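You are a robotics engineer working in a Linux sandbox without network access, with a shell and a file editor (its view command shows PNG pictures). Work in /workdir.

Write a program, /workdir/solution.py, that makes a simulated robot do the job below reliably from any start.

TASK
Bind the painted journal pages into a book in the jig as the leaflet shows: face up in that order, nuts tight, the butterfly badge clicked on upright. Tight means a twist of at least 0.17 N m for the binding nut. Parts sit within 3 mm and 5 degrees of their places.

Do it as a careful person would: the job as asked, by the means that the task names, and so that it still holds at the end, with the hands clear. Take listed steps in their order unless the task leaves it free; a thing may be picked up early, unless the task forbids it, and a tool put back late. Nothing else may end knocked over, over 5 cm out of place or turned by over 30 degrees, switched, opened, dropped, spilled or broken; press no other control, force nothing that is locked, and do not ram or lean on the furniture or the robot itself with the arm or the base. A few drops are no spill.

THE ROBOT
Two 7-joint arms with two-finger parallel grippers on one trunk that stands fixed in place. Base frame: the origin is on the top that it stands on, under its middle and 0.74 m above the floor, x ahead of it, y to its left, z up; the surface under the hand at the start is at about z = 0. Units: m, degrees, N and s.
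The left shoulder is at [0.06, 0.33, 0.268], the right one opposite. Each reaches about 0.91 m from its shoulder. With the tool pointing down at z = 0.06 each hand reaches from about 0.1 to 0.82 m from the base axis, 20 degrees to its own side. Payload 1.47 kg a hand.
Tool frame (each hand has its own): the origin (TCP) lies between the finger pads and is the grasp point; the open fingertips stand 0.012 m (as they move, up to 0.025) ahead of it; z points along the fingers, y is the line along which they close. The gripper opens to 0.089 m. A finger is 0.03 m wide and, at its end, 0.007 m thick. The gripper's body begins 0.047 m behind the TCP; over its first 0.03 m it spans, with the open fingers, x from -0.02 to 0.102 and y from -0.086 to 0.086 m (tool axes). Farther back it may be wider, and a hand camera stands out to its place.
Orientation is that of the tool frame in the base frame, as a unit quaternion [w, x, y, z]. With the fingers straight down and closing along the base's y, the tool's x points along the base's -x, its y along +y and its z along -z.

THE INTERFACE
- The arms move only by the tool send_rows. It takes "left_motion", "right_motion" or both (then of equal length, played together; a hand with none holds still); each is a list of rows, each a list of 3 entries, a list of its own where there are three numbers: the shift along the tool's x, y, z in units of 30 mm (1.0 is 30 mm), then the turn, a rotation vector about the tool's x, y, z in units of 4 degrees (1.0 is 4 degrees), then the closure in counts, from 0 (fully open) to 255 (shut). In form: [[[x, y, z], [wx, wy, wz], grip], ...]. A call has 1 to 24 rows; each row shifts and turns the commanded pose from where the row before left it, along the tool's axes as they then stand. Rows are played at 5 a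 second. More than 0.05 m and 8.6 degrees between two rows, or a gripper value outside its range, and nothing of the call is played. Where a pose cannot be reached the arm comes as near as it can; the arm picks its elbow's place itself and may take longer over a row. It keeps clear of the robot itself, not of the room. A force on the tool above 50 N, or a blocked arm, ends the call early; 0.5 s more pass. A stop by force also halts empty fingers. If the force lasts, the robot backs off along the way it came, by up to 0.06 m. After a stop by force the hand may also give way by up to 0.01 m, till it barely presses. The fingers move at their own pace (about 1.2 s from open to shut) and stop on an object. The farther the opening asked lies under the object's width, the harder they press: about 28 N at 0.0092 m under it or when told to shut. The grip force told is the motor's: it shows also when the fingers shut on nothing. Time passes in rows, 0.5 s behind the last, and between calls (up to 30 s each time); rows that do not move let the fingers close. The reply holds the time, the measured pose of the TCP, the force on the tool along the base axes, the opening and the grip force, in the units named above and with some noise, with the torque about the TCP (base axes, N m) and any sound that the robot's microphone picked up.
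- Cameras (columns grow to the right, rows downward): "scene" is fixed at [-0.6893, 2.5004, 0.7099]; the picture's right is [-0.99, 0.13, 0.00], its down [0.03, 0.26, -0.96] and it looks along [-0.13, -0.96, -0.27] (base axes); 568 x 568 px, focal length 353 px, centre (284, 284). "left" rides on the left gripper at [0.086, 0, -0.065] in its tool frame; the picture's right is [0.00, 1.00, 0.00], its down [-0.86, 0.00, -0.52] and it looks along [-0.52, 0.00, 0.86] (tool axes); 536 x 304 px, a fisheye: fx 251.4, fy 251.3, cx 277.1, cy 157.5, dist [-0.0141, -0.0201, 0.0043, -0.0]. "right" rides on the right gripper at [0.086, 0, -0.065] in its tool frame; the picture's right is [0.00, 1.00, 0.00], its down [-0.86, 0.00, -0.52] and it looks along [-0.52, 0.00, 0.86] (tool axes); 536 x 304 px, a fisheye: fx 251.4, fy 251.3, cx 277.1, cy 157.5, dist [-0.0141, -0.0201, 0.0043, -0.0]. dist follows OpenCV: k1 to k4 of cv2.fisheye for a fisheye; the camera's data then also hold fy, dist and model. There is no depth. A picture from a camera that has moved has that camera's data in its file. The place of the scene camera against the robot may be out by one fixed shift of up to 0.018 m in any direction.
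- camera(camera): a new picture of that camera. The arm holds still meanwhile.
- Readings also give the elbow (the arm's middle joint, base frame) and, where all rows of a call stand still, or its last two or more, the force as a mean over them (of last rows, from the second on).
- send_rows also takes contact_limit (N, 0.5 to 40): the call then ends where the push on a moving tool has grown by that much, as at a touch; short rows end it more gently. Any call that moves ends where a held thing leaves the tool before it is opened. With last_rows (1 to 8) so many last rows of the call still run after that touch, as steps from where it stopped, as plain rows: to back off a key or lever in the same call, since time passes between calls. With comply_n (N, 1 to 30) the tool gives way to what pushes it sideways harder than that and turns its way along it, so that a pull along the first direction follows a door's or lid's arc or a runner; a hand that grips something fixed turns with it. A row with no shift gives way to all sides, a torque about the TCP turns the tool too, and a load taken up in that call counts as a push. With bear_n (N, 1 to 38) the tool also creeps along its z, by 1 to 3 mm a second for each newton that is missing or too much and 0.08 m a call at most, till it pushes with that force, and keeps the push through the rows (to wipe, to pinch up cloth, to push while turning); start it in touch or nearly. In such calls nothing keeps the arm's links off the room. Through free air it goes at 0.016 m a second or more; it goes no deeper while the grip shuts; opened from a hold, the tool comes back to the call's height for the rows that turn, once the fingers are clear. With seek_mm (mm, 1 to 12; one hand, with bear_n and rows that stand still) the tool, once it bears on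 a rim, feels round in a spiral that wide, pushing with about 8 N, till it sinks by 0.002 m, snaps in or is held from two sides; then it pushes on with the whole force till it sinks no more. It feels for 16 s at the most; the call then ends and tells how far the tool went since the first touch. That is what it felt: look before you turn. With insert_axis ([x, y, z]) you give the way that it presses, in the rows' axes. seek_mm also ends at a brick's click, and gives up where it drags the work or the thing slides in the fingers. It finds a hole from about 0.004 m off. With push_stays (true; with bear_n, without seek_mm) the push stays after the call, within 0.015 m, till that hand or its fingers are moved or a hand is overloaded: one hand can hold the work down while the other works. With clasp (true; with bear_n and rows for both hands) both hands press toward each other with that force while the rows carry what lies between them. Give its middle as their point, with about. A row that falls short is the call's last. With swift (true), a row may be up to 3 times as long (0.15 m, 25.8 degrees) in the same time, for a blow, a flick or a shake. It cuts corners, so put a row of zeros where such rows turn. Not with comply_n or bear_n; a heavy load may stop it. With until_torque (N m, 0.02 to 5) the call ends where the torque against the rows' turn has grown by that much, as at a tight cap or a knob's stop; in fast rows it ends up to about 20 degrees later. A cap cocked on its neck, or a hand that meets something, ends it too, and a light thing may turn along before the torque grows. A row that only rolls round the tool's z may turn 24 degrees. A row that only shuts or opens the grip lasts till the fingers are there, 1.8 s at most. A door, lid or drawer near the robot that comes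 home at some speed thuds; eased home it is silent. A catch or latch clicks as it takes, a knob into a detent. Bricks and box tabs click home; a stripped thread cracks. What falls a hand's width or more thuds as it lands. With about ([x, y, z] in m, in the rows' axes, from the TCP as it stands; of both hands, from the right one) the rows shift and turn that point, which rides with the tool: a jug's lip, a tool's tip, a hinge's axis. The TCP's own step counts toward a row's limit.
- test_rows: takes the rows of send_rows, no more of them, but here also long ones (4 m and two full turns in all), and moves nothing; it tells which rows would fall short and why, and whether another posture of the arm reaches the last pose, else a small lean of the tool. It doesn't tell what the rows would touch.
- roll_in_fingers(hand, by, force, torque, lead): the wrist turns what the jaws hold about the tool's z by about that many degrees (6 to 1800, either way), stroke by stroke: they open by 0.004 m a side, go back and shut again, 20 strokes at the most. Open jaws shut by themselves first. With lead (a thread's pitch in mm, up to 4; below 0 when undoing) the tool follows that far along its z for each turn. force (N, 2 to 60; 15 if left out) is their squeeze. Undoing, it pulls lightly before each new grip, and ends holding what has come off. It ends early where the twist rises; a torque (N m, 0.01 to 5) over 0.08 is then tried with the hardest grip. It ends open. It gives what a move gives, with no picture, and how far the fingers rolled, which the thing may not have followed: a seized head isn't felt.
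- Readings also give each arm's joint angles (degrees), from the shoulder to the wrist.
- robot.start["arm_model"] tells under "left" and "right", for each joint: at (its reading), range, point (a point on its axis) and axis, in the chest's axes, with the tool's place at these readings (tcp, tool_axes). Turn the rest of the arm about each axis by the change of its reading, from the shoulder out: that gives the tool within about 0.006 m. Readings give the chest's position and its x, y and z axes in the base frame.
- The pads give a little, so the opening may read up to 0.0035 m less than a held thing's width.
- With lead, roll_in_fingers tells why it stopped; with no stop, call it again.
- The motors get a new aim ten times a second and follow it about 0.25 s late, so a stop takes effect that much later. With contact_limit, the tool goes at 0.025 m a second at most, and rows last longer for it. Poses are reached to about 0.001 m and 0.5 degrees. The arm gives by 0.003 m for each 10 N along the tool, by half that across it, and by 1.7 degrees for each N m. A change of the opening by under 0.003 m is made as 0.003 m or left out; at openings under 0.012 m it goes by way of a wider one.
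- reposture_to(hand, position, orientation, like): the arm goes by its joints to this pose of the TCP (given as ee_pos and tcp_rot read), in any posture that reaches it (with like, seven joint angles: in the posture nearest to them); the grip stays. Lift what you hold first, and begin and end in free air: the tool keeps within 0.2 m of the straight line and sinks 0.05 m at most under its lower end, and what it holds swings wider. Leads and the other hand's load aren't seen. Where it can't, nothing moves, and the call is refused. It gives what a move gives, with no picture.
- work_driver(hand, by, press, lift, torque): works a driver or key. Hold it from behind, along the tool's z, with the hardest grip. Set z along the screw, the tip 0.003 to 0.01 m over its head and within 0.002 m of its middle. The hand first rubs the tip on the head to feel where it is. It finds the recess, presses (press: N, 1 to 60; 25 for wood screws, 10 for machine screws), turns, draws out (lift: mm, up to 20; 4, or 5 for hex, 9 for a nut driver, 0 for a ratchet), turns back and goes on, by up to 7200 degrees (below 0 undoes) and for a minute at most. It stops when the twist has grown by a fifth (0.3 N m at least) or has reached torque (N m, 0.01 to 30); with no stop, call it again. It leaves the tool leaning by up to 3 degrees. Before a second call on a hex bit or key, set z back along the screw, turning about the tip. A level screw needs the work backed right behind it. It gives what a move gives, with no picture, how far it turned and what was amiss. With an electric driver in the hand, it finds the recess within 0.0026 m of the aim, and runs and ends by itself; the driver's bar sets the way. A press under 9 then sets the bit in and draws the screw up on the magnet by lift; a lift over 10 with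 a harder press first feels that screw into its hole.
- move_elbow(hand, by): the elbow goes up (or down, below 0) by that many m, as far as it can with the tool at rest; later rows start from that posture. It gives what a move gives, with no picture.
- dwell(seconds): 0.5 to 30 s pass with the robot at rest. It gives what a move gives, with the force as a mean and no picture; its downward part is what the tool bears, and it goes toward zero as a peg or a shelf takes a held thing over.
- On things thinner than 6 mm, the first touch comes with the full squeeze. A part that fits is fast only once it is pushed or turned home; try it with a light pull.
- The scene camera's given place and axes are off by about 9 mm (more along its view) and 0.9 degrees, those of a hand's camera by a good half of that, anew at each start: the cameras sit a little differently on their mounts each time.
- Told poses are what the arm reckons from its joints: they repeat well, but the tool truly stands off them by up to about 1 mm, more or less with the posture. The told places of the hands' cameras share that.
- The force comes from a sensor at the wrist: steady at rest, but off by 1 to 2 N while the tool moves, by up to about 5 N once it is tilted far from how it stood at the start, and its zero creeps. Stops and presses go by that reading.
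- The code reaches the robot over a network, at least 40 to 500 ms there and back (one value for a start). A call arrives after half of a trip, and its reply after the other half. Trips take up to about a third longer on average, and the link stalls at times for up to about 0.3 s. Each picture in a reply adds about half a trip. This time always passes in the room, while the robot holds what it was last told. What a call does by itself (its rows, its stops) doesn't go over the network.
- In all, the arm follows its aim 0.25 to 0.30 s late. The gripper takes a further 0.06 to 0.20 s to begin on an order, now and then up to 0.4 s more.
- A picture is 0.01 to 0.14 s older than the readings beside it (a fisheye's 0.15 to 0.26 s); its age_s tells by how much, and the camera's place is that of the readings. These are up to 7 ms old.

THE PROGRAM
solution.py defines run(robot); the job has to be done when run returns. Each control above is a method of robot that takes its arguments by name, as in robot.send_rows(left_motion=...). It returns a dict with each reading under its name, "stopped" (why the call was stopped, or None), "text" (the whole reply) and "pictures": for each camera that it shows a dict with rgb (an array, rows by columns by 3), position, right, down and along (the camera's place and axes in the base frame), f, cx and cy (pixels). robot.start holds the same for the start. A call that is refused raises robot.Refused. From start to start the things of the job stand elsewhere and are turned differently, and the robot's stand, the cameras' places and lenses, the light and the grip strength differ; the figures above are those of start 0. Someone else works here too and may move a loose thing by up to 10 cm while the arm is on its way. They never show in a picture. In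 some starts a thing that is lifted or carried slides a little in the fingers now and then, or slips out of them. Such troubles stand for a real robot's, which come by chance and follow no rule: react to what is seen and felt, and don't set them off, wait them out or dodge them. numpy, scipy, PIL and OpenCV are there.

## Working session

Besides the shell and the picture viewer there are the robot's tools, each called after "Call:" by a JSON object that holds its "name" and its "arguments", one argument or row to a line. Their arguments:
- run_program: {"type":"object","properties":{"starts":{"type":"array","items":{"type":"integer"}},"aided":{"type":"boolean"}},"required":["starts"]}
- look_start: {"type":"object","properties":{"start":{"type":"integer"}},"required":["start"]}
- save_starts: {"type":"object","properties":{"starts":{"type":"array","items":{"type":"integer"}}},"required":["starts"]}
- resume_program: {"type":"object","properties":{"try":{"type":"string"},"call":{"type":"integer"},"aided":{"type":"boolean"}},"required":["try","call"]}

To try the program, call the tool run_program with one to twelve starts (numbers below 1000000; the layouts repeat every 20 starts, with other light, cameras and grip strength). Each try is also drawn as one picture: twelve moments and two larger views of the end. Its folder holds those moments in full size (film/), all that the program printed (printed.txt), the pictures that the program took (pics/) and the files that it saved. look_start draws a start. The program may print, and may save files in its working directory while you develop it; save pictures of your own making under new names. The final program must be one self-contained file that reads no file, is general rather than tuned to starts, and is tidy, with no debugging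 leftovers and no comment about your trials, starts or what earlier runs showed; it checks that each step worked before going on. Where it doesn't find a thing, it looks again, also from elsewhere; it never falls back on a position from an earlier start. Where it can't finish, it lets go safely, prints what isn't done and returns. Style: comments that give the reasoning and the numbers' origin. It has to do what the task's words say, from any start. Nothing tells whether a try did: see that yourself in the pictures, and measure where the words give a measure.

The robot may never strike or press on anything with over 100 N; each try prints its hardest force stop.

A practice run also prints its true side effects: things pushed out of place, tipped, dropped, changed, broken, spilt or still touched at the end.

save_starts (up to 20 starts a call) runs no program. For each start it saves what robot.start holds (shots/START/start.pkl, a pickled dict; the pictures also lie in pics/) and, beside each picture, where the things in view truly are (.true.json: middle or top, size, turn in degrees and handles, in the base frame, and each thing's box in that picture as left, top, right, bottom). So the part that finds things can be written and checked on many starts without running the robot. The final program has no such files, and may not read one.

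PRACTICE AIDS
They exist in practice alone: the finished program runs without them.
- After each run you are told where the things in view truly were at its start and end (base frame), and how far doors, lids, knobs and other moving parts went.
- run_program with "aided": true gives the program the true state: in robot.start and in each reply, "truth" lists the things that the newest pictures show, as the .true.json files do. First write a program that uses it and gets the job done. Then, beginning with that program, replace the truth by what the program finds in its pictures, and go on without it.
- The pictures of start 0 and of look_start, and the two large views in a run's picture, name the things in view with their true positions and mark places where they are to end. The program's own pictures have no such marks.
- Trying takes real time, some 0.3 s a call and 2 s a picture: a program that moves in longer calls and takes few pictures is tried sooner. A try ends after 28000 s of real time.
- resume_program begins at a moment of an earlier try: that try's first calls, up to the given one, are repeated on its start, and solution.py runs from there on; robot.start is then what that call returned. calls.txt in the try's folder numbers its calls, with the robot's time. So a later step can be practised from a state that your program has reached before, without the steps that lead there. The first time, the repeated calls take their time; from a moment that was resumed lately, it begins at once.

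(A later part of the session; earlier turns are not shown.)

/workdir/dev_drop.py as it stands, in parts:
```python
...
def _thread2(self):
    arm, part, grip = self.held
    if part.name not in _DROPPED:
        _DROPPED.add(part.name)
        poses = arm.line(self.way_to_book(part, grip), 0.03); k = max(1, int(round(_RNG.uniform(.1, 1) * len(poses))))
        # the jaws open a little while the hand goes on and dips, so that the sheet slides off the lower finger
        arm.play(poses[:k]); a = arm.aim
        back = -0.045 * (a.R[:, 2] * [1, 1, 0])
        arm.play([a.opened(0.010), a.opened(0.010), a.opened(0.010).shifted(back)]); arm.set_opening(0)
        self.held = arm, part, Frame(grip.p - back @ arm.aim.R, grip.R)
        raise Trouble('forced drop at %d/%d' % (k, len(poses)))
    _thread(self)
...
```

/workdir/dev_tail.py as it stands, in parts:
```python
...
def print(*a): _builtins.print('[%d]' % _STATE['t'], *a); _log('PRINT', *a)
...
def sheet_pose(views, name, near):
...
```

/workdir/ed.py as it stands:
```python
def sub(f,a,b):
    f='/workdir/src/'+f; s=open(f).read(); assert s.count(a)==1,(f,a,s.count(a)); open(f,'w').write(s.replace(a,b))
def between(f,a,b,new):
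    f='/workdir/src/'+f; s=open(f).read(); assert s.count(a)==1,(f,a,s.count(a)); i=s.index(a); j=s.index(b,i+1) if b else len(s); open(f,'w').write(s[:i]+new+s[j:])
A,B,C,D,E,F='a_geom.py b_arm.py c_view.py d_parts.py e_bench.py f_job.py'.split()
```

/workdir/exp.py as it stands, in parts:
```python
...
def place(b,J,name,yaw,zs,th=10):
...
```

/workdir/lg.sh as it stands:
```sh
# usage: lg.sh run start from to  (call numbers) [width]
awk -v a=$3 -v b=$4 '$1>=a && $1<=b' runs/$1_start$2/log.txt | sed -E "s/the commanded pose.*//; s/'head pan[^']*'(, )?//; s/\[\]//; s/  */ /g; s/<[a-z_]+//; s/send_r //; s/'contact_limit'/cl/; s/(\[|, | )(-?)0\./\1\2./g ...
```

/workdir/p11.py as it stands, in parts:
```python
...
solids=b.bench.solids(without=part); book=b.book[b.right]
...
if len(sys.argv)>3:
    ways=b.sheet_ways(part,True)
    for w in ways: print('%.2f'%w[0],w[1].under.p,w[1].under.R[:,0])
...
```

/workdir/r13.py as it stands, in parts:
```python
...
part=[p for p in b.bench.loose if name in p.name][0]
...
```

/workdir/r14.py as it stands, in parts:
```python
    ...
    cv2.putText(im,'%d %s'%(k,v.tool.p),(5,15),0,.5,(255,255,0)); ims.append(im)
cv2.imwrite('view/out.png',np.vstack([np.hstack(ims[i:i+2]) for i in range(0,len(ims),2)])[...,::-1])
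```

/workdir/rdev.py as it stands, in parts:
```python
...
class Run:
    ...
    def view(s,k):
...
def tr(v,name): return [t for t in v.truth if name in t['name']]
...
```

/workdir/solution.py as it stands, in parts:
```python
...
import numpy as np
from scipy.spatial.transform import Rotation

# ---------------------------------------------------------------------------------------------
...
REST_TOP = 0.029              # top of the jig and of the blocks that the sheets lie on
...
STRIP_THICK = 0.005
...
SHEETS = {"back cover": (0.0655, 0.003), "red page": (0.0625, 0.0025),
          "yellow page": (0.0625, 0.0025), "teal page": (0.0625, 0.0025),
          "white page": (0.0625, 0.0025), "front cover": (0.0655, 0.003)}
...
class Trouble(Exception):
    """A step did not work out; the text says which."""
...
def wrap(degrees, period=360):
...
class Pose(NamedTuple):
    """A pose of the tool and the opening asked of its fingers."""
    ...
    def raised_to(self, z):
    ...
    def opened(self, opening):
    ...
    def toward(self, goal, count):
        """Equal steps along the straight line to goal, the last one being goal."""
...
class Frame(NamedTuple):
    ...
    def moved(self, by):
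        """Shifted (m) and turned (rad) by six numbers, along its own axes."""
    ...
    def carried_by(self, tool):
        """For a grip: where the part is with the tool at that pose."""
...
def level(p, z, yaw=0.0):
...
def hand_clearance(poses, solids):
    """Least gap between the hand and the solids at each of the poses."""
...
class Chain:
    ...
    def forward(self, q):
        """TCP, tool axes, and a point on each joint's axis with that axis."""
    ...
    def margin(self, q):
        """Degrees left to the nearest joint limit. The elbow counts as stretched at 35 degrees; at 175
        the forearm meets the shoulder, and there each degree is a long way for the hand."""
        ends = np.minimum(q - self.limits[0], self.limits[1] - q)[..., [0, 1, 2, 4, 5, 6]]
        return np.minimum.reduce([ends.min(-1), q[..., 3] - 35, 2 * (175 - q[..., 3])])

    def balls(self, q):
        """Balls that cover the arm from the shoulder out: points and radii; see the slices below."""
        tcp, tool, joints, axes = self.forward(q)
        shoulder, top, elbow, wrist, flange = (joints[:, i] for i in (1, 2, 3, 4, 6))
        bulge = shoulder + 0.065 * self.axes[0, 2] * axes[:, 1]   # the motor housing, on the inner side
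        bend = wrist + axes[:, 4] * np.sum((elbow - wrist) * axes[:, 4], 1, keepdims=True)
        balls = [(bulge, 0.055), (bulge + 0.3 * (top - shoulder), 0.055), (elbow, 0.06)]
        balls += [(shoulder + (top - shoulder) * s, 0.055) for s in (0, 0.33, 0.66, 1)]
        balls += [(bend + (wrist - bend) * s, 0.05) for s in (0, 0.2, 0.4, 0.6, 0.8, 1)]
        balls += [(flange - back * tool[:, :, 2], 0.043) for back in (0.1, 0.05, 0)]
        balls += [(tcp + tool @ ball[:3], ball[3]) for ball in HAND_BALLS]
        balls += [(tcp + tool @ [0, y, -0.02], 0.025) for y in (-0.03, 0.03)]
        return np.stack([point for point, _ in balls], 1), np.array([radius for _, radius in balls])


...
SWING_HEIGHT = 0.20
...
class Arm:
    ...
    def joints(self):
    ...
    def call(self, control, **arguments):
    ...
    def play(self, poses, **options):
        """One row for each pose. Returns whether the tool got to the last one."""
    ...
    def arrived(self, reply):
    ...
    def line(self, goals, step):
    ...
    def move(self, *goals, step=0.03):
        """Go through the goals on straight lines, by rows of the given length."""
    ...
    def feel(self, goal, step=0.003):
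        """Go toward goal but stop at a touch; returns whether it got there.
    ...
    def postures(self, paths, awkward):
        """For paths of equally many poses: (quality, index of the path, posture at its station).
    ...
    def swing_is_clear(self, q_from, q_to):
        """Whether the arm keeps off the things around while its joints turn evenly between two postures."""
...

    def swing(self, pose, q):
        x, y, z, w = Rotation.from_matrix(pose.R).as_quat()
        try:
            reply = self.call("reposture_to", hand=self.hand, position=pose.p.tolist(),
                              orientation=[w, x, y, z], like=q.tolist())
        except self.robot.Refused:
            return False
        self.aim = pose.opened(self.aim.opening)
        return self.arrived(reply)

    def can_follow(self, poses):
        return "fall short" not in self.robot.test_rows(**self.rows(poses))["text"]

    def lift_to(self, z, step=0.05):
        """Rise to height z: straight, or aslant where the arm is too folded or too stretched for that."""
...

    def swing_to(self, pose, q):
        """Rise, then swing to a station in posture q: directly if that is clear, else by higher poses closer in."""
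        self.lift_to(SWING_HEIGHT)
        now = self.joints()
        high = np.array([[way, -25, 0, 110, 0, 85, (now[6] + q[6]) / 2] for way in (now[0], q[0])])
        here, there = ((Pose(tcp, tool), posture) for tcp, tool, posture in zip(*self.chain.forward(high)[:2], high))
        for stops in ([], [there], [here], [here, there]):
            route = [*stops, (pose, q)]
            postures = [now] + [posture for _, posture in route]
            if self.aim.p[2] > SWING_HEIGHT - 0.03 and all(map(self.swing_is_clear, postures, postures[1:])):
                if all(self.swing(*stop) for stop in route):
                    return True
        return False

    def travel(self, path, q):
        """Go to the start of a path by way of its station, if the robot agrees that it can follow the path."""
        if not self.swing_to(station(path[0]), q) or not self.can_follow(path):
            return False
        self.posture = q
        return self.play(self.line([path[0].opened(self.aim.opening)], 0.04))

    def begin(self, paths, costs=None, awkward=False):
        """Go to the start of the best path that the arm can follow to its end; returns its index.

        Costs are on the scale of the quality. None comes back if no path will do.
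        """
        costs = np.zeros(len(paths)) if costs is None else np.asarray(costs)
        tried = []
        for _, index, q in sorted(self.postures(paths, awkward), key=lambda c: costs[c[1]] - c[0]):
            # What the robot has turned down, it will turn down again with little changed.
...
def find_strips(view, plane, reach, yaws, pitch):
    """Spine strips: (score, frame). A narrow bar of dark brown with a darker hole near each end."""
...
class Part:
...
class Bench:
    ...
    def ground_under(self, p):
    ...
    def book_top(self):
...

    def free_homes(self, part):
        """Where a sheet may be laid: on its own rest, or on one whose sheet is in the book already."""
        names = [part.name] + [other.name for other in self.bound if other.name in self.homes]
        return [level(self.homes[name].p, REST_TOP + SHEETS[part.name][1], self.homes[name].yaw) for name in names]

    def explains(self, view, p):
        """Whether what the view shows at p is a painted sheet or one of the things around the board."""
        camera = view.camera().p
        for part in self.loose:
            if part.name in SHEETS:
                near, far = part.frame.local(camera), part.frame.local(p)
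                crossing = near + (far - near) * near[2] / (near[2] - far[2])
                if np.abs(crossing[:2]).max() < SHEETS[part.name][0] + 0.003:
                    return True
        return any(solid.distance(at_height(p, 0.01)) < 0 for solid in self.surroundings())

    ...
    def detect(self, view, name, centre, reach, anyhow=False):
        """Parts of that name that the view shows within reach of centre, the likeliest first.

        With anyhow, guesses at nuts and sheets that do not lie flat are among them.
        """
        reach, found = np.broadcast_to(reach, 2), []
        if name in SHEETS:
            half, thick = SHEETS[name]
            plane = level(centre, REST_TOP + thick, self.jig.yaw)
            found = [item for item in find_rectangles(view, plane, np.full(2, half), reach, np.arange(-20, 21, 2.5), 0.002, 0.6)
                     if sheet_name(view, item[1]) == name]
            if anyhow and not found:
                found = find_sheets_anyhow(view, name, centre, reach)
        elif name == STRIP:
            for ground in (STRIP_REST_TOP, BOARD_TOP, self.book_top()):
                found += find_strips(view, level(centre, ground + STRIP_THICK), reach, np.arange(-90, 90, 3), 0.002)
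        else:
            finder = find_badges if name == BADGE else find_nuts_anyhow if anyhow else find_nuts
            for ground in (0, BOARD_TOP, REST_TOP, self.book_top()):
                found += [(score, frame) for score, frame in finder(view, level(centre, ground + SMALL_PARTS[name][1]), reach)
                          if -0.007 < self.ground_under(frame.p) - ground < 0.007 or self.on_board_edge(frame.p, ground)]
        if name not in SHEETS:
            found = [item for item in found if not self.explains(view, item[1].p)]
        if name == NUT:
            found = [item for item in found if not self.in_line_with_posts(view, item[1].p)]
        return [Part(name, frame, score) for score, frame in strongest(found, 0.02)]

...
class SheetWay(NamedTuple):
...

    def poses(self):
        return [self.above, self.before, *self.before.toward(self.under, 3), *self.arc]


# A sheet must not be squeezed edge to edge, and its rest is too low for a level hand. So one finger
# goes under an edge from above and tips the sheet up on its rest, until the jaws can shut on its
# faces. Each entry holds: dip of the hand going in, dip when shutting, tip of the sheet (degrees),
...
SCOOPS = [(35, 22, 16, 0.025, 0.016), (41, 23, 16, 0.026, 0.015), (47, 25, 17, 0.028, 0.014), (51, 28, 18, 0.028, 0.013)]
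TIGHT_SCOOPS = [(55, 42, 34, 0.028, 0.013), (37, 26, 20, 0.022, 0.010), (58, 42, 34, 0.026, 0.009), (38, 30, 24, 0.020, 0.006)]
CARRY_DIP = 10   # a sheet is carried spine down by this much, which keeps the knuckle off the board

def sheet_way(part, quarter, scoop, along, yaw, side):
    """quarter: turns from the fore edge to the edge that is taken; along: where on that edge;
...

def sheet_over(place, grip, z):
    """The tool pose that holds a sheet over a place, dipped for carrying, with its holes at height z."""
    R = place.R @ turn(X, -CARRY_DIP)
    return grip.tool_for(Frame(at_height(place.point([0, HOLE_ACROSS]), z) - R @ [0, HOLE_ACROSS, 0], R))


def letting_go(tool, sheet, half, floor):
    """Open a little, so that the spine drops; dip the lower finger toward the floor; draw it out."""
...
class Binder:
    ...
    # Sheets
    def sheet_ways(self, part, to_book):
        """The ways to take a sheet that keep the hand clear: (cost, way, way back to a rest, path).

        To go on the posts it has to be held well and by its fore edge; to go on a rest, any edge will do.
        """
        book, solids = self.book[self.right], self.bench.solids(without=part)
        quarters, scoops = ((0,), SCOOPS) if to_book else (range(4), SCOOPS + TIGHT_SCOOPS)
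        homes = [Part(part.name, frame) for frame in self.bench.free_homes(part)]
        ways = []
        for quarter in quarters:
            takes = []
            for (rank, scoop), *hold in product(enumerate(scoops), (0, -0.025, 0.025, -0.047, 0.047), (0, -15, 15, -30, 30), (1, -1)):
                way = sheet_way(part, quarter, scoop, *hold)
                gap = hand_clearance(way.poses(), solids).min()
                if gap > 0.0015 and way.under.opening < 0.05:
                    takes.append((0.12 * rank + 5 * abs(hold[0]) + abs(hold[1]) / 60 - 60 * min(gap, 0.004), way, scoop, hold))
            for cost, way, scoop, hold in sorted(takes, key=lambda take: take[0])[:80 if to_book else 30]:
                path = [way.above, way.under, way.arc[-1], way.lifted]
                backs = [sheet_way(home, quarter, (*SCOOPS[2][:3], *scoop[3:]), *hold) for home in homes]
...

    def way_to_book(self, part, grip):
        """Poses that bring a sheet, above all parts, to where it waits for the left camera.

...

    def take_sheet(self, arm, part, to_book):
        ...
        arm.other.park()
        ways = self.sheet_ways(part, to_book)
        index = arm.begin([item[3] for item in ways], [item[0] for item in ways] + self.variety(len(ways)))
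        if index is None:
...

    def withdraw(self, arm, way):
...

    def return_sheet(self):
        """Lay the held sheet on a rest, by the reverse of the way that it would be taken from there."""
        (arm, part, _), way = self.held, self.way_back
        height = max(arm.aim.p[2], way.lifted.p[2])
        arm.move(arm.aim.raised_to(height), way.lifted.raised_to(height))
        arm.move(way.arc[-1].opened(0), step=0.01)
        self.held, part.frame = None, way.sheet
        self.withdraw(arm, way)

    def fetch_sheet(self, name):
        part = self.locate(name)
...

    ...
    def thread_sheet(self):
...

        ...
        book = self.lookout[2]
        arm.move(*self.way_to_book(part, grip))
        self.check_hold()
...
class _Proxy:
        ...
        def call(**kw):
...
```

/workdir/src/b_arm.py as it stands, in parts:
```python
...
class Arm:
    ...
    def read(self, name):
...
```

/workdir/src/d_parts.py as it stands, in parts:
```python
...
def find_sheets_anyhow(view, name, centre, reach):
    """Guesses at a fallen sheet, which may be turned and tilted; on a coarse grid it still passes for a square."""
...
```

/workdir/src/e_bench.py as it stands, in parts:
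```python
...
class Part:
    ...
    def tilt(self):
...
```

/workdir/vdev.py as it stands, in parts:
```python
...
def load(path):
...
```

```bash
cd /workdir && sh lg.sh 031 145 530 558 200; grep -n "leaflet" -m2 shots/5/pics/000_*.true.json | head -3; python3 -c "
import json
for c in ['scene','left','right']:
    for t in json.load(open(f'/workdir/shots/5/pics/000_{c}.true.json'))['things']:
        if 'leaflet' in t['name']: print(t)"
```

```text
 530 763.8 take_sheet<> repost r [.2795 -.5752 .2999] w .0884 F [-.2 -.5 .0] [-46 -29 -2 132 -1 77 43] 
 532 764.7 take_sheet<> r [.2801 -.5751 .3001] w .0884 F [-.2 -.4 .0] 
 533 773.2 take_sheet<> repost l [.3027 .0426 .4325] w .0024 F [.1 -.3 -.7] [49 -25 1 110 1 85 -93] 
 534 775.3 take_sheet<> repost l [.3695 .0838 .2001] w .0024 F [.1 -.2 -.7] [48 33 3 85 -19 118 -136] 
 536 776.3 take_sheet<> l [.3705 .0843 .1268] w .0024 F [.5 -.3 .1] 
 538 777.5 check_still_there camera left #75
 538 777.5 fit check_still_there [.3914 .1754 .0316] y5.4 tilt23.5 sh0.62 | TRUE white [.392 .178 .029] y-86.0 t23 z[.001 .057]
 539 779.3 take_sheet<> l [.3703 .0843 .0763] w .0248 F [.1 -.2 -.1] 
 540 781.3 take_sheet<> l {cl: 5} [.3595 .1119 .0583] w .0248 F [.0 -.4 -.2] 
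 541 782.5 take_sheet<> l [.3701 .1159 .0857] w .0248 F [.0 -.4 -.2] 
 542 783.9 take_sheet<> l [.37 .116 .0859] w .0032 F [.2 .1 1.0] 
 543 785.1 take_sheet<> l [.3694 .1161 .1448] w .0024 F [.3 -.1 -.3] 
 544 787.1 return_sheet l [.3082 .26 .1447] w .0024 F [-.1 -.1 -.3] 
 545 789.3 return_sheet l [.309 .2602 .0716] w .0024 F [.1 -.5 -.3] 
 546 790.5 withdraw l [.309 .2602 .0717] w .0281 F [.1 -.1 .1] 
 547 795.5 withdraw l [.3081 .2355 .1181] w .0281 F [-.2 -.2 -.4] 
 548 796.5 look_at l [.3076 .2356 .1992] w .0281 F [-.6 -.1 -.9] 
 549 799.1 look_at repost l [.2795 .5752 .2999] w .0281 F [.2 -.4 -.3] [-44 -29 -3 132 -2 77 -136] 
 551 800.0 look_at l [.2797 .5753 .3001] w .0281 F [.0 -.3 .0] 
 552 803.3 look_at repost r [.2051 .0172 .4327] w .0884 F [-.8 .1 .2] [64 -25 2 110 1 85 25] 
 553 805.1 look_at repost r [.3288 .2643 .1996] w .0884 F [-.8 .8 .1] [67 23 0 98 -3 39 8] 
 555 806.2 look_at r [.3294 .2646 .1418] w .0884 F [-1.0 .9 .7] 
 557 807.3 look_at camera right #76
 557 807.3 fit examine [.3674 .3242 .0315] y-6.2 tilt0.0 sh0.99 | TRUE white [.368 .324 .03] y-96.0 t0 z[.029 .032]
 558 808.8 look_at r [.3289 .2641 .2] w .0884 F [-1.0 .9 -.1] 
shots/5/pics/000_left.true.json:1:{"time_s": 0.0, "things": [{"name": "red painted page", "centre": [0.203, -0.355, 0.03], "size": [0.125, 0.125, 0.002], "yaw": -86.0, "tilt": 0, "foot_top_z": [0.029, 0.032], "box": [23, -35, 110, 68]}, {"name": "yellow butterfly page", "centre": [0.359, 0.315, 0.03], "size": [0.125, 0.125, 0.002], "yaw": -93.0, "tilt": 0, "foot_top_z": [0.029, 0.032], "box": [369, 25, 457, 109]}, {"name": "teal painted page", "centre": [0.203, 0.315, 0.03], "size": [0.125, 0.125, 0.002], "yaw": -88.0, "tilt": 0, "foot_top_z": [0.029, 0.032], "box": [366, -63, 474, 37]}, {"name": "white intention page", "centre":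 [0.359, 0.16, 0.03], "size": [0.125, 0.125, 0.002], "yaw": -95.0, "tilt": 0, "foot_top_z": [0.029, 0.032], "box": [285, 18, 379, 104]}, {"name": "front cover", "centre": [0.359, -0.355, 0.033], "size": [0.131, 0.131, 0.007], "yaw": -87.0, "tilt": 0, "foot_top_z": [0.029, 0.036], "box": [39, 43, 108, 124]}, {"name": "spine strip", "centre": [0.216, -0.19, 0.022], "size": [0.02, 0.125, 0.005], "yaw": -90.0, "tilt": 0, "foot_top_z": [0.019, 0.024], "box": [92, -41, 151, 42]}, {"name": "binding nut", "centre": [0.14, 0.131, 0.015], "size": [0.024, 0.024, 0.011], "yaw": 73.0, "tilt": 0, "foot_top_z": [0.009, 0.02], "box": [300, -73, 319, -58]}, {"name": "binding nut", "centre": [0.235, 0.074, 0.015], "size": [0.024, 0.024, 0.011], "yaw": 38.0, "tilt": 0, "foot_top_z": [0.009, 0.02], "box": [265, -22, 280, -8]}, {"name": "butterfly badge", "centre": [0.384, -0.07, 0.015], "size": [0.042, 0.042, 0.011], "yaw": -57.0, "tilt": 0, "foot_top_z": [0.009, 0.02], "box": [177, 64, 204, 92]}, {"name": "binding leaflet", "centre": [0.548, -0.02, 0.133], "size": [0.42, 0.193, 0.265], "yaw": -90.0, "tilt": 0, "foot_top_z": [0.0, 0.265], "box": [79, 112, 368, 290]}, {"name": "back cover", "centre": [0.236, -0.02, 0.044], "size": [0.131, 0.131, 0.031], "yaw": -90.0, "tilt": 0, "foot_top_z": [0.029, 0.06], "box": [150, -53, 258, 37]}, {"name": "binding board", "centre": [0.281, -0.02, 0.018], "size": [0.83, 0.31, 0.035], "yaw": -90.0, "tilt": 0, "foot_top_z": [0.0, 0.035], "box": [15, -38, 490, 129]}, {"name": "small blue canvas", "centre": [0.541, -0.53, 0.009], "size": [0.15, 0.15, 0.017], "yaw": -86.0, "tilt": 0, "foot_top_z": [0.0, 0.017], "box": [35, 126, 84, 185]}]}
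shots/5/pics/000_right.true.json:1:{"time_s": 0.0, "things": [{"name": "red painted page", "centre": [0.203, -0.355, 0.03], "size": [0.125, 0.125, 0.002], "yaw": -86.0, "tilt": 0, "foot_top_z": [0.029, 0.032], "box": [201, -115, 299, -74]}, {"name": "yellow butterfly page", "centre": [0.359, 0.315, 0.03], "size": [0.125, 0.125, 0.002], "yaw": -93.0, "tilt": 0, "foot_top_z": [0.029, 0.032], "box": [499, -1, 541, 71]}, {"name": "teal painted page", "centre": [0.203, 0.315, 0.03], "size": [0.125, 0.125, 0.002], "yaw": -88.0, "tilt": 0, "foot_top_z": [0.029, 0.032]}, {"name": "white intention page", "centre": [0.359, 0.16, 0.03], "size": [0.125, 0.125, 0.002], "yaw": -95.0, "tilt": 0, "foot_top_z": [0.029, 0.032], "box": [457, -30, 537, 70]}, {"name": "front cover", "centre": [0.359, -0.355, 0.033], "size": [0.131, 0.131, 0.007], "yaw": -87.0, "tilt": 0, "foot_top_z": [0.029, 0.036], "box": [193, -71, 300, 12]}, {"name": "spine strip", "centre": [0.216, -0.19, 0.022], "size": [0.02, 0.125, 0.005], "yaw": -90.0, "tilt": 0, "foot_top_z": [0.019, 0.024], "box": [335, -111, 384, -61]}, {"name": "binding nut", "centre": [0.14, 0.131, 0.015], "size": [0.024, 0.024, 0.011], "yaw": 73.0, "tilt": 0, "foot_top_z": [0.009, 0.02]}, {"name": "binding nut", "centre": [0.235, 0.074, 0.015], "size": [0.024, 0.024, 0.011], "yaw": 38.0, "tilt": 0, "foot_top_z": [0.009, 0.02], "box": [462, -52, 484, -29]}, {"name": "butterfly badge", "centre": [0.384, -0.07, 0.015], "size": [0.042, 0.042, 0.011], "yaw": -57.0, "tilt": 0, "foot_top_z": [0.009, 0.02], "box": [404, -14, 435, 16]}, {"name": "binding leaflet", "centre": [0.548, -0.02, 0.133], "size": [0.42, 0.193, 0.265], "yaw": -90.0, "tilt": 0, "foot_top_z": [0.0, 0.265], "box": [320, 23, 549, 207]}, {"name": "back cover", "centre": [0.236, -0.02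, 0.044], "size": [0.131, 0.131, 0.031], "yaw": -90.0, "tilt": 0, "foot_top_z": [0.029, 0.06], "box": [385, -100, 506, 2]}, {"name": "binding board", "centre": [0.281, -0.02, 0.018], "size": [0.83, 0.31, 0.035], "yaw": -90.0, "tilt": 0, "foot_top_z": [0.0, 0.035], "box": [167, -110, 542, 76]}, {"name": "small blue canvas", "centre": [0.541, -0.53, 0.009], "size": [0.15, 0.15, 0.017], "yaw": -86.0, "tilt": 0, "foot_top_z": [0.0, 0.017], "box": [110, 29, 212, 125]}]}
shots/5/pics/000_scene.true.json:1:{"time_s": 0.0, "things": [{"name": "red painted page", "centre": [0.203, -0.355, 0.03], "size": [0.125, 0.125, 0.002], "yaw": -86.0, "tilt": 0, "foot_top_z": [0.029, 0.032], "box": [469, 304, 485, 317]}, {"name": "yellow butterfly page", "centre": [0.359, 0.315, 0.03], "size": [0.125, 0.125, 0.002], "yaw": -93.0, "tilt": 0, "foot_top_z": [0.029, 0.032], "box": [389, 248, 410, 261]}, {"name": "teal painted page", "centre": [0.203, 0.315, 0.03], "size": [0.125, 0.125, 0.002], "yaw": -88.0, "tilt": 0, "foot_top_z": [0.029, 0.032], "box": [383, 256, 399, 269]}, {"name": "white intention page", "centre": [0.359, 0.16, 0.03], "size": [0.125, 0.125, 0.002], "yaw": -95.0, "tilt": 0, "foot_top_z": [0.029, 0.032], "box": [405, 257, 427, 270]}, {"name": "front cover", "centre": [0.359, -0.355, 0.033], "size": [0.131, 0.131, 0.007], "yaw": -87.0, "tilt": 0, "foot_top_z": [0.029, 0.036]}, {"name": "spine strip", "centre": [0.216, -0.19, 0.022], "size": [0.02, 0.125, 0.005], "yaw": -90.0, "tilt": 0, "foot_top_z": [0.019, 0.024], "box": [443, 290, 454, 299]}, {"name": "binding nut", "centre": [0.14, 0.131, 0.015], "size": [0.024, 0.024, 0.011], "yaw": 73.0, "tilt": 0, "foot_top_z": [0.009, 0.02]}, {"name": "binding nut", "centre": [0.235, 0.074, 0.015], "size": [0.024, 0.024, 0.011], "yaw":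 38.0, "tilt": 0, "foot_top_z": [0.009, 0.02]}, {"name": "butterfly badge", "centre": [0.384, -0.07, 0.015], "size": [0.042, 0.042, 0.011], "yaw": -57.0, "tilt": 0, "foot_top_z": [0.009, 0.02]}, {"name": "binding leaflet", "centre": [0.548, -0.02, 0.133], "size": [0.42, 0.193, 0.265], "yaw": -90.0, "tilt": 0, "foot_top_z": [0.0, 0.265], "box": [419, 226, 493, 283]}, {"name": "back cover", "centre": [0.236, -0.02, 0.044], "size": [0.131, 0.131, 0.031], "yaw": -90.0, "tilt": 0, "foot_top_z": [0.029, 0.06], "box": [416, 272, 441, 288]}, {"name": "binding board", "centre": [0.281, -0.02, 0.018], "size": [0.83, 0.31, 0.035], "yaw": -90.0, "tilt": 0, "foot_top_z": [0.0, 0.035], "box": [382, 249, 497, 322]}, {"name": "small blue canvas", "centre": [0.541, -0.53, 0.009], "size": [0.15, 0.15, 0.017], "yaw": -86.0, "tilt": 0, "foot_top_z": [0.0, 0.017], "box": [502, 290, 533, 312]}]}
{'name': 'binding leaflet', 'centre': [0.548, -0.02, 0.133], 'size': [0.42, 0.193, 0.265], 'yaw': -90.0, 'tilt': 0, 'foot_top_z': [0.0, 0.265], 'box': [419, 226, 493, 283]}
{'name': 'binding leaflet', 'centre': [0.548, -0.02, 0.133], 'size': [0.42, 0.193, 0.265], 'yaw': -90.0, 'tilt': 0, 'foot_top_z': [0.0, 0.265], 'box': [79, 112, 368, 290]}
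{'name': 'binding leaflet', 'centre': [0.548, -0.02, 0.133], 'size': [0.42, 0.193, 0.265], 'yaw': -90.0, 'tilt': 0, 'foot_top_z': [0.0, 0.265], 'box': [320, 23, 549, 207]}
```

```bash
cd /workdir && python3 - <<'EOF'
from ed import *
sub(A,"from scipy.spatial.transform import Rotation\n","from scipy.sparse.csgraph import shortest_path\nfrom scipy.spatial.transform import Rotation\n")
between(A,'''        """Degrees left to the nearest joint limit.''',"    def balls(self, q):",'''        """Degrees left to the nearest joint limit.

        The elbow counts as stretched at 35 degrees. Toward 175 the forearm nears the shoulder, and each
        degree is a long way for the hand; beyond that it is for the robot to say whether it gets there.
        """
        ends = np.minimum(q - self.limits[0], self.limits[1] - q)[..., [0, 1, 2, 4, 5, 6]]
        elbow = q[..., 3]
        return np.minimum.reduce([ends.min(-1), elbow - 35, np.maximum(2 * (175 - elbow), 0.1 * (180 - elbow))])

''')
between(B,"    def swing(self, pose, q):","    def can_follow(",'''    def swing(self, pose, q):
        """Returns False if the robot finds no way; then nothing has moved."""
        x, y, z, w = Rotation.from_matrix(pose.R).as_quat()
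        try:
            reply = self.call("reposture_to", hand=self.hand, position=pose.p.tolist(),
                              orientation=[w, x, y, z], like=q.tolist())
        except self.robot.Refused:
            return False
        self.aim = pose.opened(self.aim.opening)
        if not self.arrived(reply):
            raise Trouble(f"the {self.hand} arm was stopped in a swing: {reply['stopped']}")
        return True

''')
between(B,"    def swing_to(self, pose, q):","    def travel(",'''    def swing_to(self, pose, q):
        """Rise, then swing to a station in posture q: directly if that is clear, else by way of high postures.

        Among those are some out to the arm's own side, where even a straightened wrist stays off the wall.
        """
        self.lift_to(SWING_HEIGHT)
        now = self.joints()
        if self.aim.p[2] < SWING_HEIGHT - 0.03:
            return False
        direct = self.swing_is_clear(now, q)
        if direct and self.swing(pose, q):
            return True
        wrists = [0, 85, (now[6] + q[6]) / 2], now[4:], q[4:]
        stops = np.array([q, now] + [[way, -25, 0, 110, *wrist] for wrist in wrists for way in (q[0], now[0], -50)])
        poses = [pose] + [Pose(tcp, tool) for tcp, tool in zip(*self.chain.forward(stops[1:])[:2])]
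        costs = np.array([[i < k and self.swing_is_clear(a, b) and 200 + np.abs(a - b).sum() for k, b in enumerate(stops)]
                          for i, a in enumerate(stops)], float)   # 0: no way between the two
        costs[0, 1], here = 0, 1
        for _ in range(8):
            onward = shortest_path(costs, directed=False, indices=0, return_predecessors=True)[1][here]
            if onward < 0:
                break
            if self.swing(poses[onward], stops[onward]):
                here = onward
            else:
                costs[here, onward] = costs[onward, here] = 0
        return here == 0

''')
sub(B,'''        direct = self.swing_is_clear(now, q)
        if direct and self.swing(pose, q):
''','''        if self.swing_is_clear(now, q) and self.swing(pose, q):
''')
sub(E,'''                found += find_strips(view, level(centre, ground + STRIP_THICK), reach, np.arange(-90, 90, 3), 0.002)
''','''                strips = find_strips(view, level(centre, ground + STRIP_THICK), reach, np.arange(-90, 90, 3), 0.002)
                found += [item for item in strips if ground < REST_TOP or self.ground_under(item[1].p) >= REST_TOP]
''')
between(E,"    def free_homes(self, part):","    def explains(",'''    def free_homes(self, part):
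        """Other places where a sheet may be laid: on its own rest, or on one whose sheet is in the book already.

        Nearer to the robot than x = 0.215, the sheet's edge may brush an arm's column.
        """
        names = [part.name] + [other.name for other in self.bound if other.name in self.homes]
        places = [level(np.maximum(self.homes[name].p, [0.215, -1, 0]), REST_TOP + SHEETS[part.name][1], self.homes[name].yaw)
                  for name in names]
        return [Part(part.name, place) for place in places
                if np.linalg.norm(place.p - part.frame.p) > 0.015 or abs(wrap(place.yaw - part.frame.yaw)) > 10]

''')
sub(E,'''def sheet_over(place, grip, z):''','''def clear_ways(part, quarter, scoops, solids):
    """The ways to take a sheet by an edge that keep the hand off the solids: (cost, way, scoop, hold), cheapest first."""
    found = []
    for (rank, scoop), *hold in product(enumerate(scoops), (0, -0.025, 0.025, -0.047, 0.047), (0, -15, 15, -30, 30), (1, -1)):
        way = sheet_way(part, quarter, scoop, *hold)
        gap = hand_clearance(way.poses(), solids).min()
        if gap > ROOM and way.under.opening < 0.05:
            found.append((0.12 * rank + 5 * abs(hold[0]) + abs(hold[1]) / 60 - 60 * min(gap, 0.004), way, scoop, hold))
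    return sorted(found, key=lambda item: item[0])


def sheet_over(place, grip, z):''')
sub(E,'''CARRY_DIP = 10 ''','''ROOM = 0.0015    # that the hand is to keep from other things: about the error of arm and cameras together
CARRY_DIP = 10 ''')
sub(E,'''    def poses(self):
        return [self.above, self.before, *self.before.toward(self.under, 3), *self.arc]
''','''    def poses(self):
        return [self.above, self.before, *self.before.toward(self.under, 3), *self.arc]

    def corners(self):
        return [self.above, self.under, self.arc[-1], self.lifted]
''')
between(F,"    def sheet_ways(self, part, to_book):","    def way_to_book(",'''    def ways_to_book(self, part, solids):
        """(cost, way to take it, way back, whole path) for a sheet held well and by its fore edge."""
        ways = []
        for cost, way, _, _ in clear_ways(part, 0, SCOOPS, solids):
            low = sheet_over(self.book[self.right], way.grip, 0.048)
            release = letting_go(low, way.grip.carried_by(low), SHEETS[part.name][0], self.bench.book_top())
            if hand_clearance([low, *release], solids).min() > ROOM:
                ways.append((cost, way, way, [*way.corners(), *self.waypoints(part, way.grip), low, release[-1]]))
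        return ways[:80]

    def ways_to_rest(self, part, solids):
        """The same for laying a sheet on a rest from which it can go to the book; for that, any edge will do."""
        homes = [home for home in self.bench.free_homes(part) if self.ways_to_book(home, solids)]
        ways = []
        for quarter in range(4):
            for (cost, way, scoop, hold), home in product(clear_ways(part, quarter, SCOOPS + TIGHT_SCOOPS, solids)[:30], homes):
                back = sheet_way(home, quarter, (*SCOOPS[2][:3], *scoop[3:]), *hold)
                if hand_clearance(back.poses(), solids).min() > ROOM:
                    ways.append((cost + np.linalg.norm(back.under.p - way.under.p), way, back, way.corners() + back.corners()[::-1]))
        return ways

''')
sub(F,"    def way_to_book(self, part, grip):","    def waypoints(self, part, grip):")
sub(F,"arm.move(*self.way_to_book(part, grip))","arm.move(*self.waypoints(part, grip))")
sub(F,"        ways = self.sheet_ways(part, to_book)\n","        ways = (self.ways_to_book if to_book else self.ways_to_rest)(part, self.bench.solids(without=part))\n")
between(F,"    def return_sheet(self):","    def fetch_sheet(",'''    def return_sheet(self):
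        """Lay the held sheet down, by the reverse of the way that it would be taken from there."""
        (arm, part, _), way = self.held, self.way_back
        height = max(arm.aim.p[2], way.lifted.p[2])
        arm.play(arm.line([arm.aim.raised_to(height), way.lifted.raised_to(height)], 0.03))
        arm.feel(way.arc[-1].opened(0), step=0.005)
        self.held, part.frame = None, way.sheet
        self.withdraw(arm, way)

''')
EOF
sed -i 's/self.way_to_book(/self.waypoints(/' dev_drop.py
sed -i 's/ways=b.sheet_ways(part,True)/ways=b.ways_to_book(part,b.bench.solids(without=part))/' p10.py p11.py r13.py
grep -n "sheet_ways" *.py | grep -v solution.py
(python3 p10.py 0 2 5 7 9 > o0.txt &  python3 p10.py 14 18 15 13 > o1.txt; wait); cat o0.txt o1.txt
```

```text
e2.py:178:        ways = self.sheet_ways(part)''','''        ways = self.sheet_ways(part)''')
p1.py:5:        part=b.known(name); ways=b.sheet_ways(part); r=b.right.postures([w[2] for w in ways]) if ways else []
p9.py:19:        W=b.sheet_ways(part,tb) if arm is b.left or tb else W; r=arm.postures([w[3] for w in W],False)
t1.py:12:        W=b.sheet_ways(arm,part,False); print(' ',arm.hand,len(W),[len(arm.postures([w[3][:n] for w in W],False)) for n in (1,4,8)],len(arm.postures([w[3] for w in W],True)))
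 0 J[ 0.286 -0.07 ] | r 60/58 q0.51 c-0.21 a0 [21, 102] | y 8/8 q0.75 c0.22 a0 [51, 26] | t 24/21 q0.47 c-0.02 a-25 [112, 19] | w 8/6 q0.65 c0.12 a25 [76, 37] | f 60/58 q0.83 c-0.21 a0 [33, 100]
 2 J[ 0.286 -0.02 ] | r 34/34 q0.50 c-0.08 a25 [26, 99] | y 4/4 q0.07 c0.35 a25 [-16, 20] | t 24/23 q0.59 c-0.07 a25 [103, 21] | w 9/9 q0.55 c-0.07 a25 [89, 37] | f 34/32 q0.66 c-0.08 a25 [37, 96]
 5 J[ 0.236 -0.02 ] | r 60/48 q0.43 c-0.08 a25 [21, 100] | y 8/5 q-0.07 c0.22 a0 [51, 22] | t 40/27 q0.38 c-0.07 a25 [112, 16] | w 17/16 q0.32 c-0.07 a25 [94, 33] | f 60/46 q0.37 c-0.08 a25 [34, 96]
 7 J[ 0.236 -0.12 ] | r 60/47 q0.49 c-0.08 a25 [17, 105] | y 8/4 q0.33 c0.22 a0 [62, 26] | t 28/14 q0.60 c0.17 a25 [74, 15] | w 11/11 q0.38 c-0.08 a0 [60, 22] | f 60/45 q0.66 c-0.08 a25 [29, 104]
 9 J[ 0.236 -0.07 ] | r 60/46 q0.51 c-0.08 a25 [19, 102] | y 8/5 q0.01 c0.22 a0 [53, 21] | t 40/27 q0.47 c-0.07 a25 [112, 19] | w 17/17 q0.47 c-0.07 a25 [89, 38] | f 60/46 q0.50 c-0.08 a25 [31, 100]
14 J[ 0.236 -0.07 ] | r 60/46 q0.50 c-0.08 a25 [19, 102] | y 8/5 q-0.00 c0.22 a0 [53, 21] | t 26/23 q0.44 c-0.07 a25 [112, 19] | w 17/17 q0.39 c-0.07 a25 [89, 38] | f 60/46 q0.47 c-0.08 a25 [31, 100]
18 J[ 0.236 -0.07 ] | r 60/46 q0.43 c-0.08 a25 [19, 102] | y 8/5 q-0.02 c0.22 a0 [54, 22] | t 40/27 q0.42 c-0.07 a25 [112, 18] | w 17/17 q0.35 c-0.07 a25 [89, 38] | f 60/46 q0.41 c-0.08 a25 [31, 100]
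15 J[0.286 0.08 ] | r 60/54 q0.50 c-0.21 a0 [32, 96] | y 8/6 q0.70 c0.22 a0 [47, 32] | t 38/31 q0.66 c-0.19 a0 [98, 14] | w 11/11 q0.72 c0.04 a0 [64, 23] | f 60/60 q0.81 c-0.21 a0 [43, 88]
13 J[ 0.286 -0.07 ] | r 60/58 q0.50 c-0.21 a0 [21, 102] | y 8/8 q0.74 c0.22 a0 [51, 26] | t 30/25 q0.70 c-0.08 a0 [91, 17] | w 13/12 q0.70 c-0.19 a0 [87, 40] | f 60/58 q0.80 c-0.21 a0 [33, 100]
```

```bash
cd /workdir && python3 - <<'EOF'
from ed import *
sub(E,'''    for (rank, scoop), *hold in product(enumerate(scoops), (0, -0.025, 0.025, -0.047, 0.047), (0, -15, 15, -30, 30), (1, -1)):
''','''    holds = product((0, -0.018, 0.018, -0.032, 0.032, -0.047, 0.047), (0, -15, 15, -30, 30), (1, -1))
    for (rank, scoop), hold in product(enumerate(scoops), holds):
''')
EOF
(python3 p10.py 0 1 2 4 5 6 7 8 > o0.txt &  python3 p10.py 9 11 13 14 15 17 18 19 > o1.txt; wait); cat o0.txt o1.txt
```

```text
 0 J[ 0.286 -0.07 ] | r 80/78 q0.51 c-0.21 a0 [21, 102] | y 12/12 q0.75 c0.22 a0 [51, 26] | t 32/28 q0.60 c-0.07 a-18 [111, 20] | w 8/6 q0.57 c-0.03 a32 [84, 42] | f 80/76 q0.83 c-0.21 a0 [33, 100]
 1 J[0.286 0.08 ] | r 80/73 q0.50 c-0.21 a0 [32, 96] | y 12/9 q0.70 c0.22 a0 [47, 32] | t 56/30 q0.66 c-0.19 a0 [98, 14] | w 28/28 q0.68 c-0.19 a0 [95, 27] | f 80/80 q0.81 c-0.21 a0 [43, 88]
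 2 J[ 0.286 -0.02 ] | r 40/40 q0.51 c-0.05 a32 [27, 98] | y 4/4 q0.08 c0.38 a32 [-17, 21] | t 24/23 q0.51 c-0.03 a32 [102, 21] | w 8/7 q0.48 c-0.03 a32 [88, 37] | f 40/38 q0.58 c-0.05 a32 [37, 96]
 4 J[ 0.286 -0.02 ] | r 80/80 q0.50 c-0.21 a0 [24, 100] | y 12/12 q0.73 c0.22 a0 [49, 26] | t 56/52 q0.67 c-0.19 a0 [107, 19] | w 28/24 q0.70 c-0.19 a0 [91, 35] | f 80/78 q0.81 c-0.21 a0 [36, 96]
 5 J[ 0.236 -0.02 ] | r 80/66 q0.44 c-0.05 a32 [22, 100] | y 12/8 q0.25 c0.31 a18 [51, 23] | t 56/38 q0.48 c-0.03 a32 [110, 17] | w 28/25 q0.44 c-0.03 a32 [93, 33] | f 80/58 q0.50 c-0.05 a32 [35, 96]
 6 J[ 0.286 -0.12 ] | r 80/80 q0.51 c-0.21 a0 [19, 105] | y 12/10 q0.75 c0.22 a0 [56, 28] | t 56/43 q0.71 c-0.19 a0 [105, 24] | w 28/28 q0.74 c-0.19 a0 [82, 46] | f 80/80 q0.82 c-0.21 a0 [30, 104]
 7 J[ 0.236 -0.12 ] | r 80/64 q0.49 c-0.12 a18 [16, 105] | y 12/7 q0.62 c0.31 a18 [62, 28] | t 40/22 q0.65 c0.13 a18 [69, 10] | w 18/18 q0.66 c0.13 a18 [51, 26] | f 80/61 q0.62 c-0.12 a18 [29, 104]
 8 J[ 0.286 -0.02 ] | r 80/80 q0.50 c-0.21 a0 [24, 100] | y 12/12 q0.73 c0.22 a0 [49, 26] | t 56/52 q0.67 c-0.19 a0 [107, 19] | w 24/20 q0.71 c-0.08 a0 [80, 31] | f 80/78 q0.81 c-0.21 a0 [36, 96]
 9 J[ 0.236 -0.07 ] | r 80/64 q0.52 c-0.05 a32 [19, 102] | y 12/8 q0.32 c0.31 a18 [53, 23] | t 56/40 q0.54 c-0.03 a32 [111, 20] | w 28/27 q0.57 c-0.03 a32 [88, 39] | f 80/62 q0.61 c-0.05 a32 [32, 100]
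11 J[ 0.286 -0.07 ] | r 80/78 q0.50 c-0.21 a0 [21, 102] | y 12/12 q0.74 c0.22 a0 [51, 25] | t 56/51 q0.68 c-0.19 a0 [107, 21] | w 28/25 q0.70 c-0.19 a0 [87, 40] | f 80/76 q0.81 c-0.21 a0 [33, 100]
13 J[ 0.286 -0.07 ] | r 80/78 q0.50 c-0.21 a0 [21, 102] | y 12/12 q0.74 c0.22 a0 [51, 26] | t 44/39 q0.70 c-0.08 a0 [91, 17] | w 20/17 q0.70 c-0.19 a0 [87, 40] | f 80/76 q0.80 c-0.21 a0 [33, 100]
14 J[ 0.236 -0.07 ] | r 80/64 q0.51 c-0.05 a32 [19, 102] | y 12/8 q0.31 c0.31 a18 [55, 24] | t 40/34 q0.51 c-0.03 a32 [111, 20] | w 28/27 q0.48 c-0.03 a32 [88, 39] | f 80/62 q0.59 c-0.05 a32 [32, 100]
15 J[0.286 0.08 ] | r 80/73 q0.50 c-0.21 a0 [32, 96] | y 12/9 q0.70 c0.22 a0 [47, 32] | t 52/41 q0.66 c-0.19 a0 [98, 14] | w 19/19 q0.72 c0.04 a0 [64, 23] | f 80/80 q0.81 c-0.21 a0 [43, 88]
17 J[0.286 0.03 ] | r 80/80 q0.50 c-0.21 a0 [27, 98] | y 12/7 q0.71 c0.22 a0 [50, 29] | t 56/40 q0.66 c-0.19 a0 [104, 16] | w 28/28 q0.69 c-0.19 a0 [94, 31] | f 80/80 q0.81 c-0.21 a0 [39, 92]
18 J[ 0.236 -0.07 ] | r 80/64 q0.45 c-0.05 a32 [19, 102] | y 12/8 q0.29 c0.31 a18 [55, 24] | t 56/41 q0.49 c-0.03 a32 [111, 20] | w 28/27 q0.45 c-0.03 a32 [88, 39] | f 80/62 q0.53 c-0.05 a32 [32, 100]
19 J[ 0.286 -0.02 ] | r 80/80 q0.50 c-0.21 a0 [24, 100] | y 12/12 q0.73 c0.22 a0 [49, 26] | t 56/52 q0.67 c-0.19 a0 [107, 19] | w 24/20 q0.70 c-0.19 a0 [91, 35] | f 80/78 q0.81 c-0.21 a0 [36, 96]
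```

```bash
cd /workdir && sh lg.sh 031 147 338 420 170 | grep "camera\|pose\|fit\|PRINT"; echo;  sh lg.sh 031 145 384 444 170 | grep "camera\|pose\|fit\|PRINT"
```

```text
 344 462.7 look_at camera right #50
 350 467.7 look_at camera right #51
 350 467.7 fit examine [ .2359 -.1186 .036 ] y0.6 tilt0.0 sh0.38 | TRUE yellow [.236 -.12 .036] y-90.0 t0 z[.034 .037]
 356 473.0 look_at camera right #52
 356 473.0 pose white page None | TRUE white [.299 -.104 .045] y-105.0 t29 z[.009 .082]
 365 486.4 take_survey camera left #53
 370 489.9 take_survey camera left #54
 375 497.4 take_survey camera left #55
 380 502.6 take_survey camera left #56
 388 510.4 take_survey camera right #57
 393 519.0 take_survey camera right #58
 398 523.8 take_survey camera right #59
 403 529.1 take_survey camera right #60
 408 546.4 look_at camera right #61
 414 551.5 look_at camera right #62
 414 551.5 fit examine [ .2355 -.1186 .036 ] y0.7 tilt0.0 sh0.38 | TRUE red pa [.236 -.12 .033] y-90.0 t0 z[.032 .035]
 420 556.9 look_at camera right #63
 420 556.9 pose white page None | TRUE white [.299 -.104 .045] y-105.0 t29 z[.009 .082]
 420 556.9 PRINT no white page is to be seen

 396 570.9 look_at camera right #53
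 406 583.0 take_survey camera left #54
 411 587.3 take_survey camera left #55
 416 595.2 take_survey camera left #56
 421 600.5 take_survey camera left #57
 429 609.7 take_survey camera right #58
 434 618.3 take_survey camera right #59
 439 623.3 take_survey camera right #60
 444 628.7 take_survey camera right #61
 444 628.7 PRINT no teal page is to be seen
```

```bash
cd /workdir && cat > r15.py <<'EOF'
from rdev import *
ims=[]; runs={}
for a in sys.argv[1:]:
    r,s,k=map(int,a.split(':')); R=runs.setdefault((r,s),Run(r,s)); v=R.view(k)
    im=np.clip(v.rgb,0,255).astype(np.uint8).copy(); cv2.putText(im,a,(5,15),0,.5,(255,255,0)); ims.append(im)
if len(ims)%2: ims.append(0*ims[0])
cv2.imwrite('view/out.png',np.vstack([np.hstack(ims[i:i+2]) for i in range(0,len(ims),2)])[...,::-1])
EOF
python3 r15.py 31:147:51 31:147:52 31:145:53 31:145:54 31:145:56 31:145:58; python3 - <<'EOF'
exec(open('/workdir/rdev.py').read())
R=Run(31,145); v=R.view(54); print(tr(v,'teal'))
EOF
```

```text
[{'name': 'teal painted page', 'centre': [0.245, 0.164, 0.18], 'size': [0.125, 0.125, 0.002], 'yaw': -155.0, 'tilt': 90, 'foot_top_z': [0.103, 0.256]}]
```

View /workdir/view/out.png

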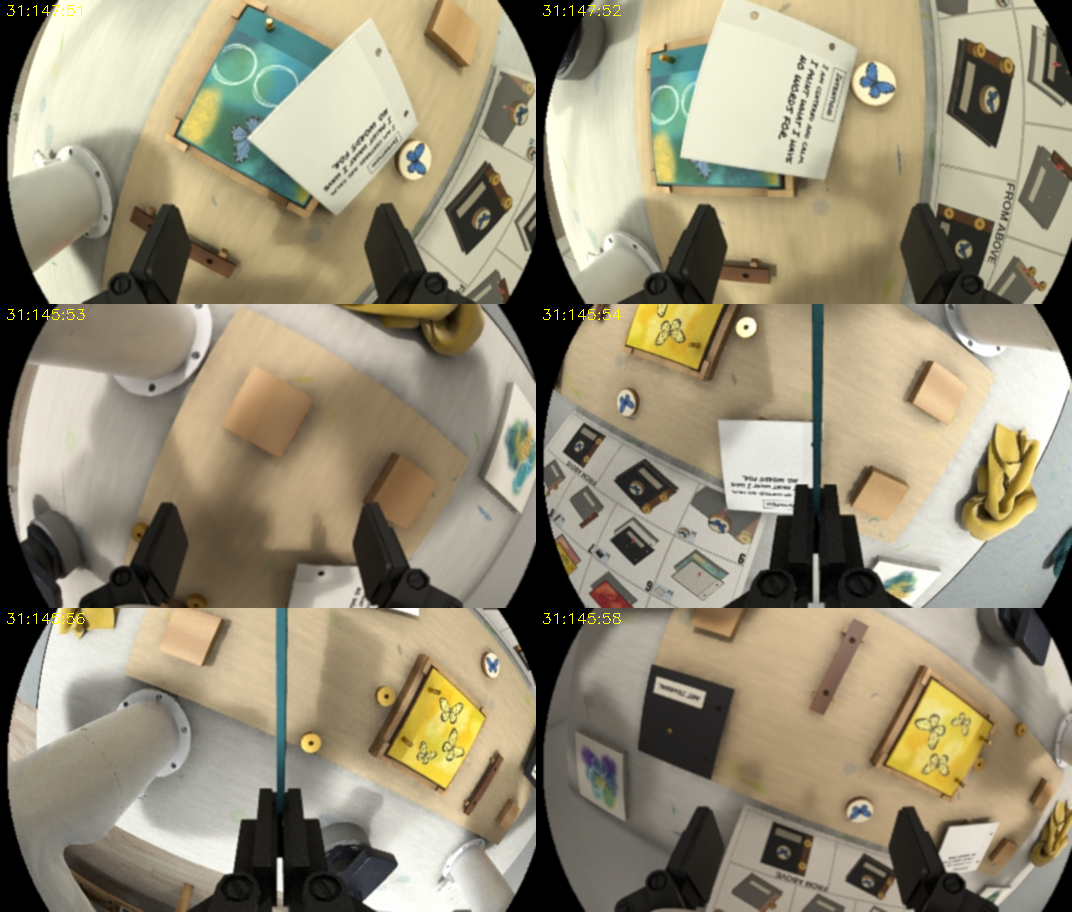

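```bash
cd /workdir && cat > r16.py <<'EOF'
from rdev import *
R=Run(31,147); v=R.view(51); v2=R.view(52); b=R.b; name='white page'
t=time.time(); G=find_sheets_anyhow(v,name,np.array([.236,-.12,.03]),np.full(2,.12)); print(time.time()-t,tr(v,'white'))
for s,f in G[:6]:
    t=time.time(); F=sheet_pose([v,v2],name,f); print('%.2f'%s,f.p,'%.0f'%f.yaw,'->',F and (F.p,F.yaw,Part(name,F).tilt()),time.time()-t)
EOF
python3 r16.py
```

```text
0.3408074378967285 [{'name': 'white intention page', 'centre': [0.299, -0.104, 0.045], 'size': [0.125, 0.125, 0.002], 'yaw': -105.0, 'tilt': 29, 'foot_top_z': [0.009, 0.082]}]
0.34 [ 0.236 -0.12   0.036] 3 -> None 4.083465337753296
0.31 [ 0.2439 -0.1213  0.024 ] -9 -> None 3.971217393875122
0.30 [ 0.204  -0.1217  0.036 ] 3 -> None 3.9228246212005615
0.29 [ 0.2968 -0.1057  0.036 ] -37 -> None 3.911888599395752
0.29 [ 0.2856 -0.1073  0.048 ] -37 -> None 3.8700098991394043
0.29 [ 0.256  -0.1203  0.024 ] -1 -> None 3.997650623321533
```

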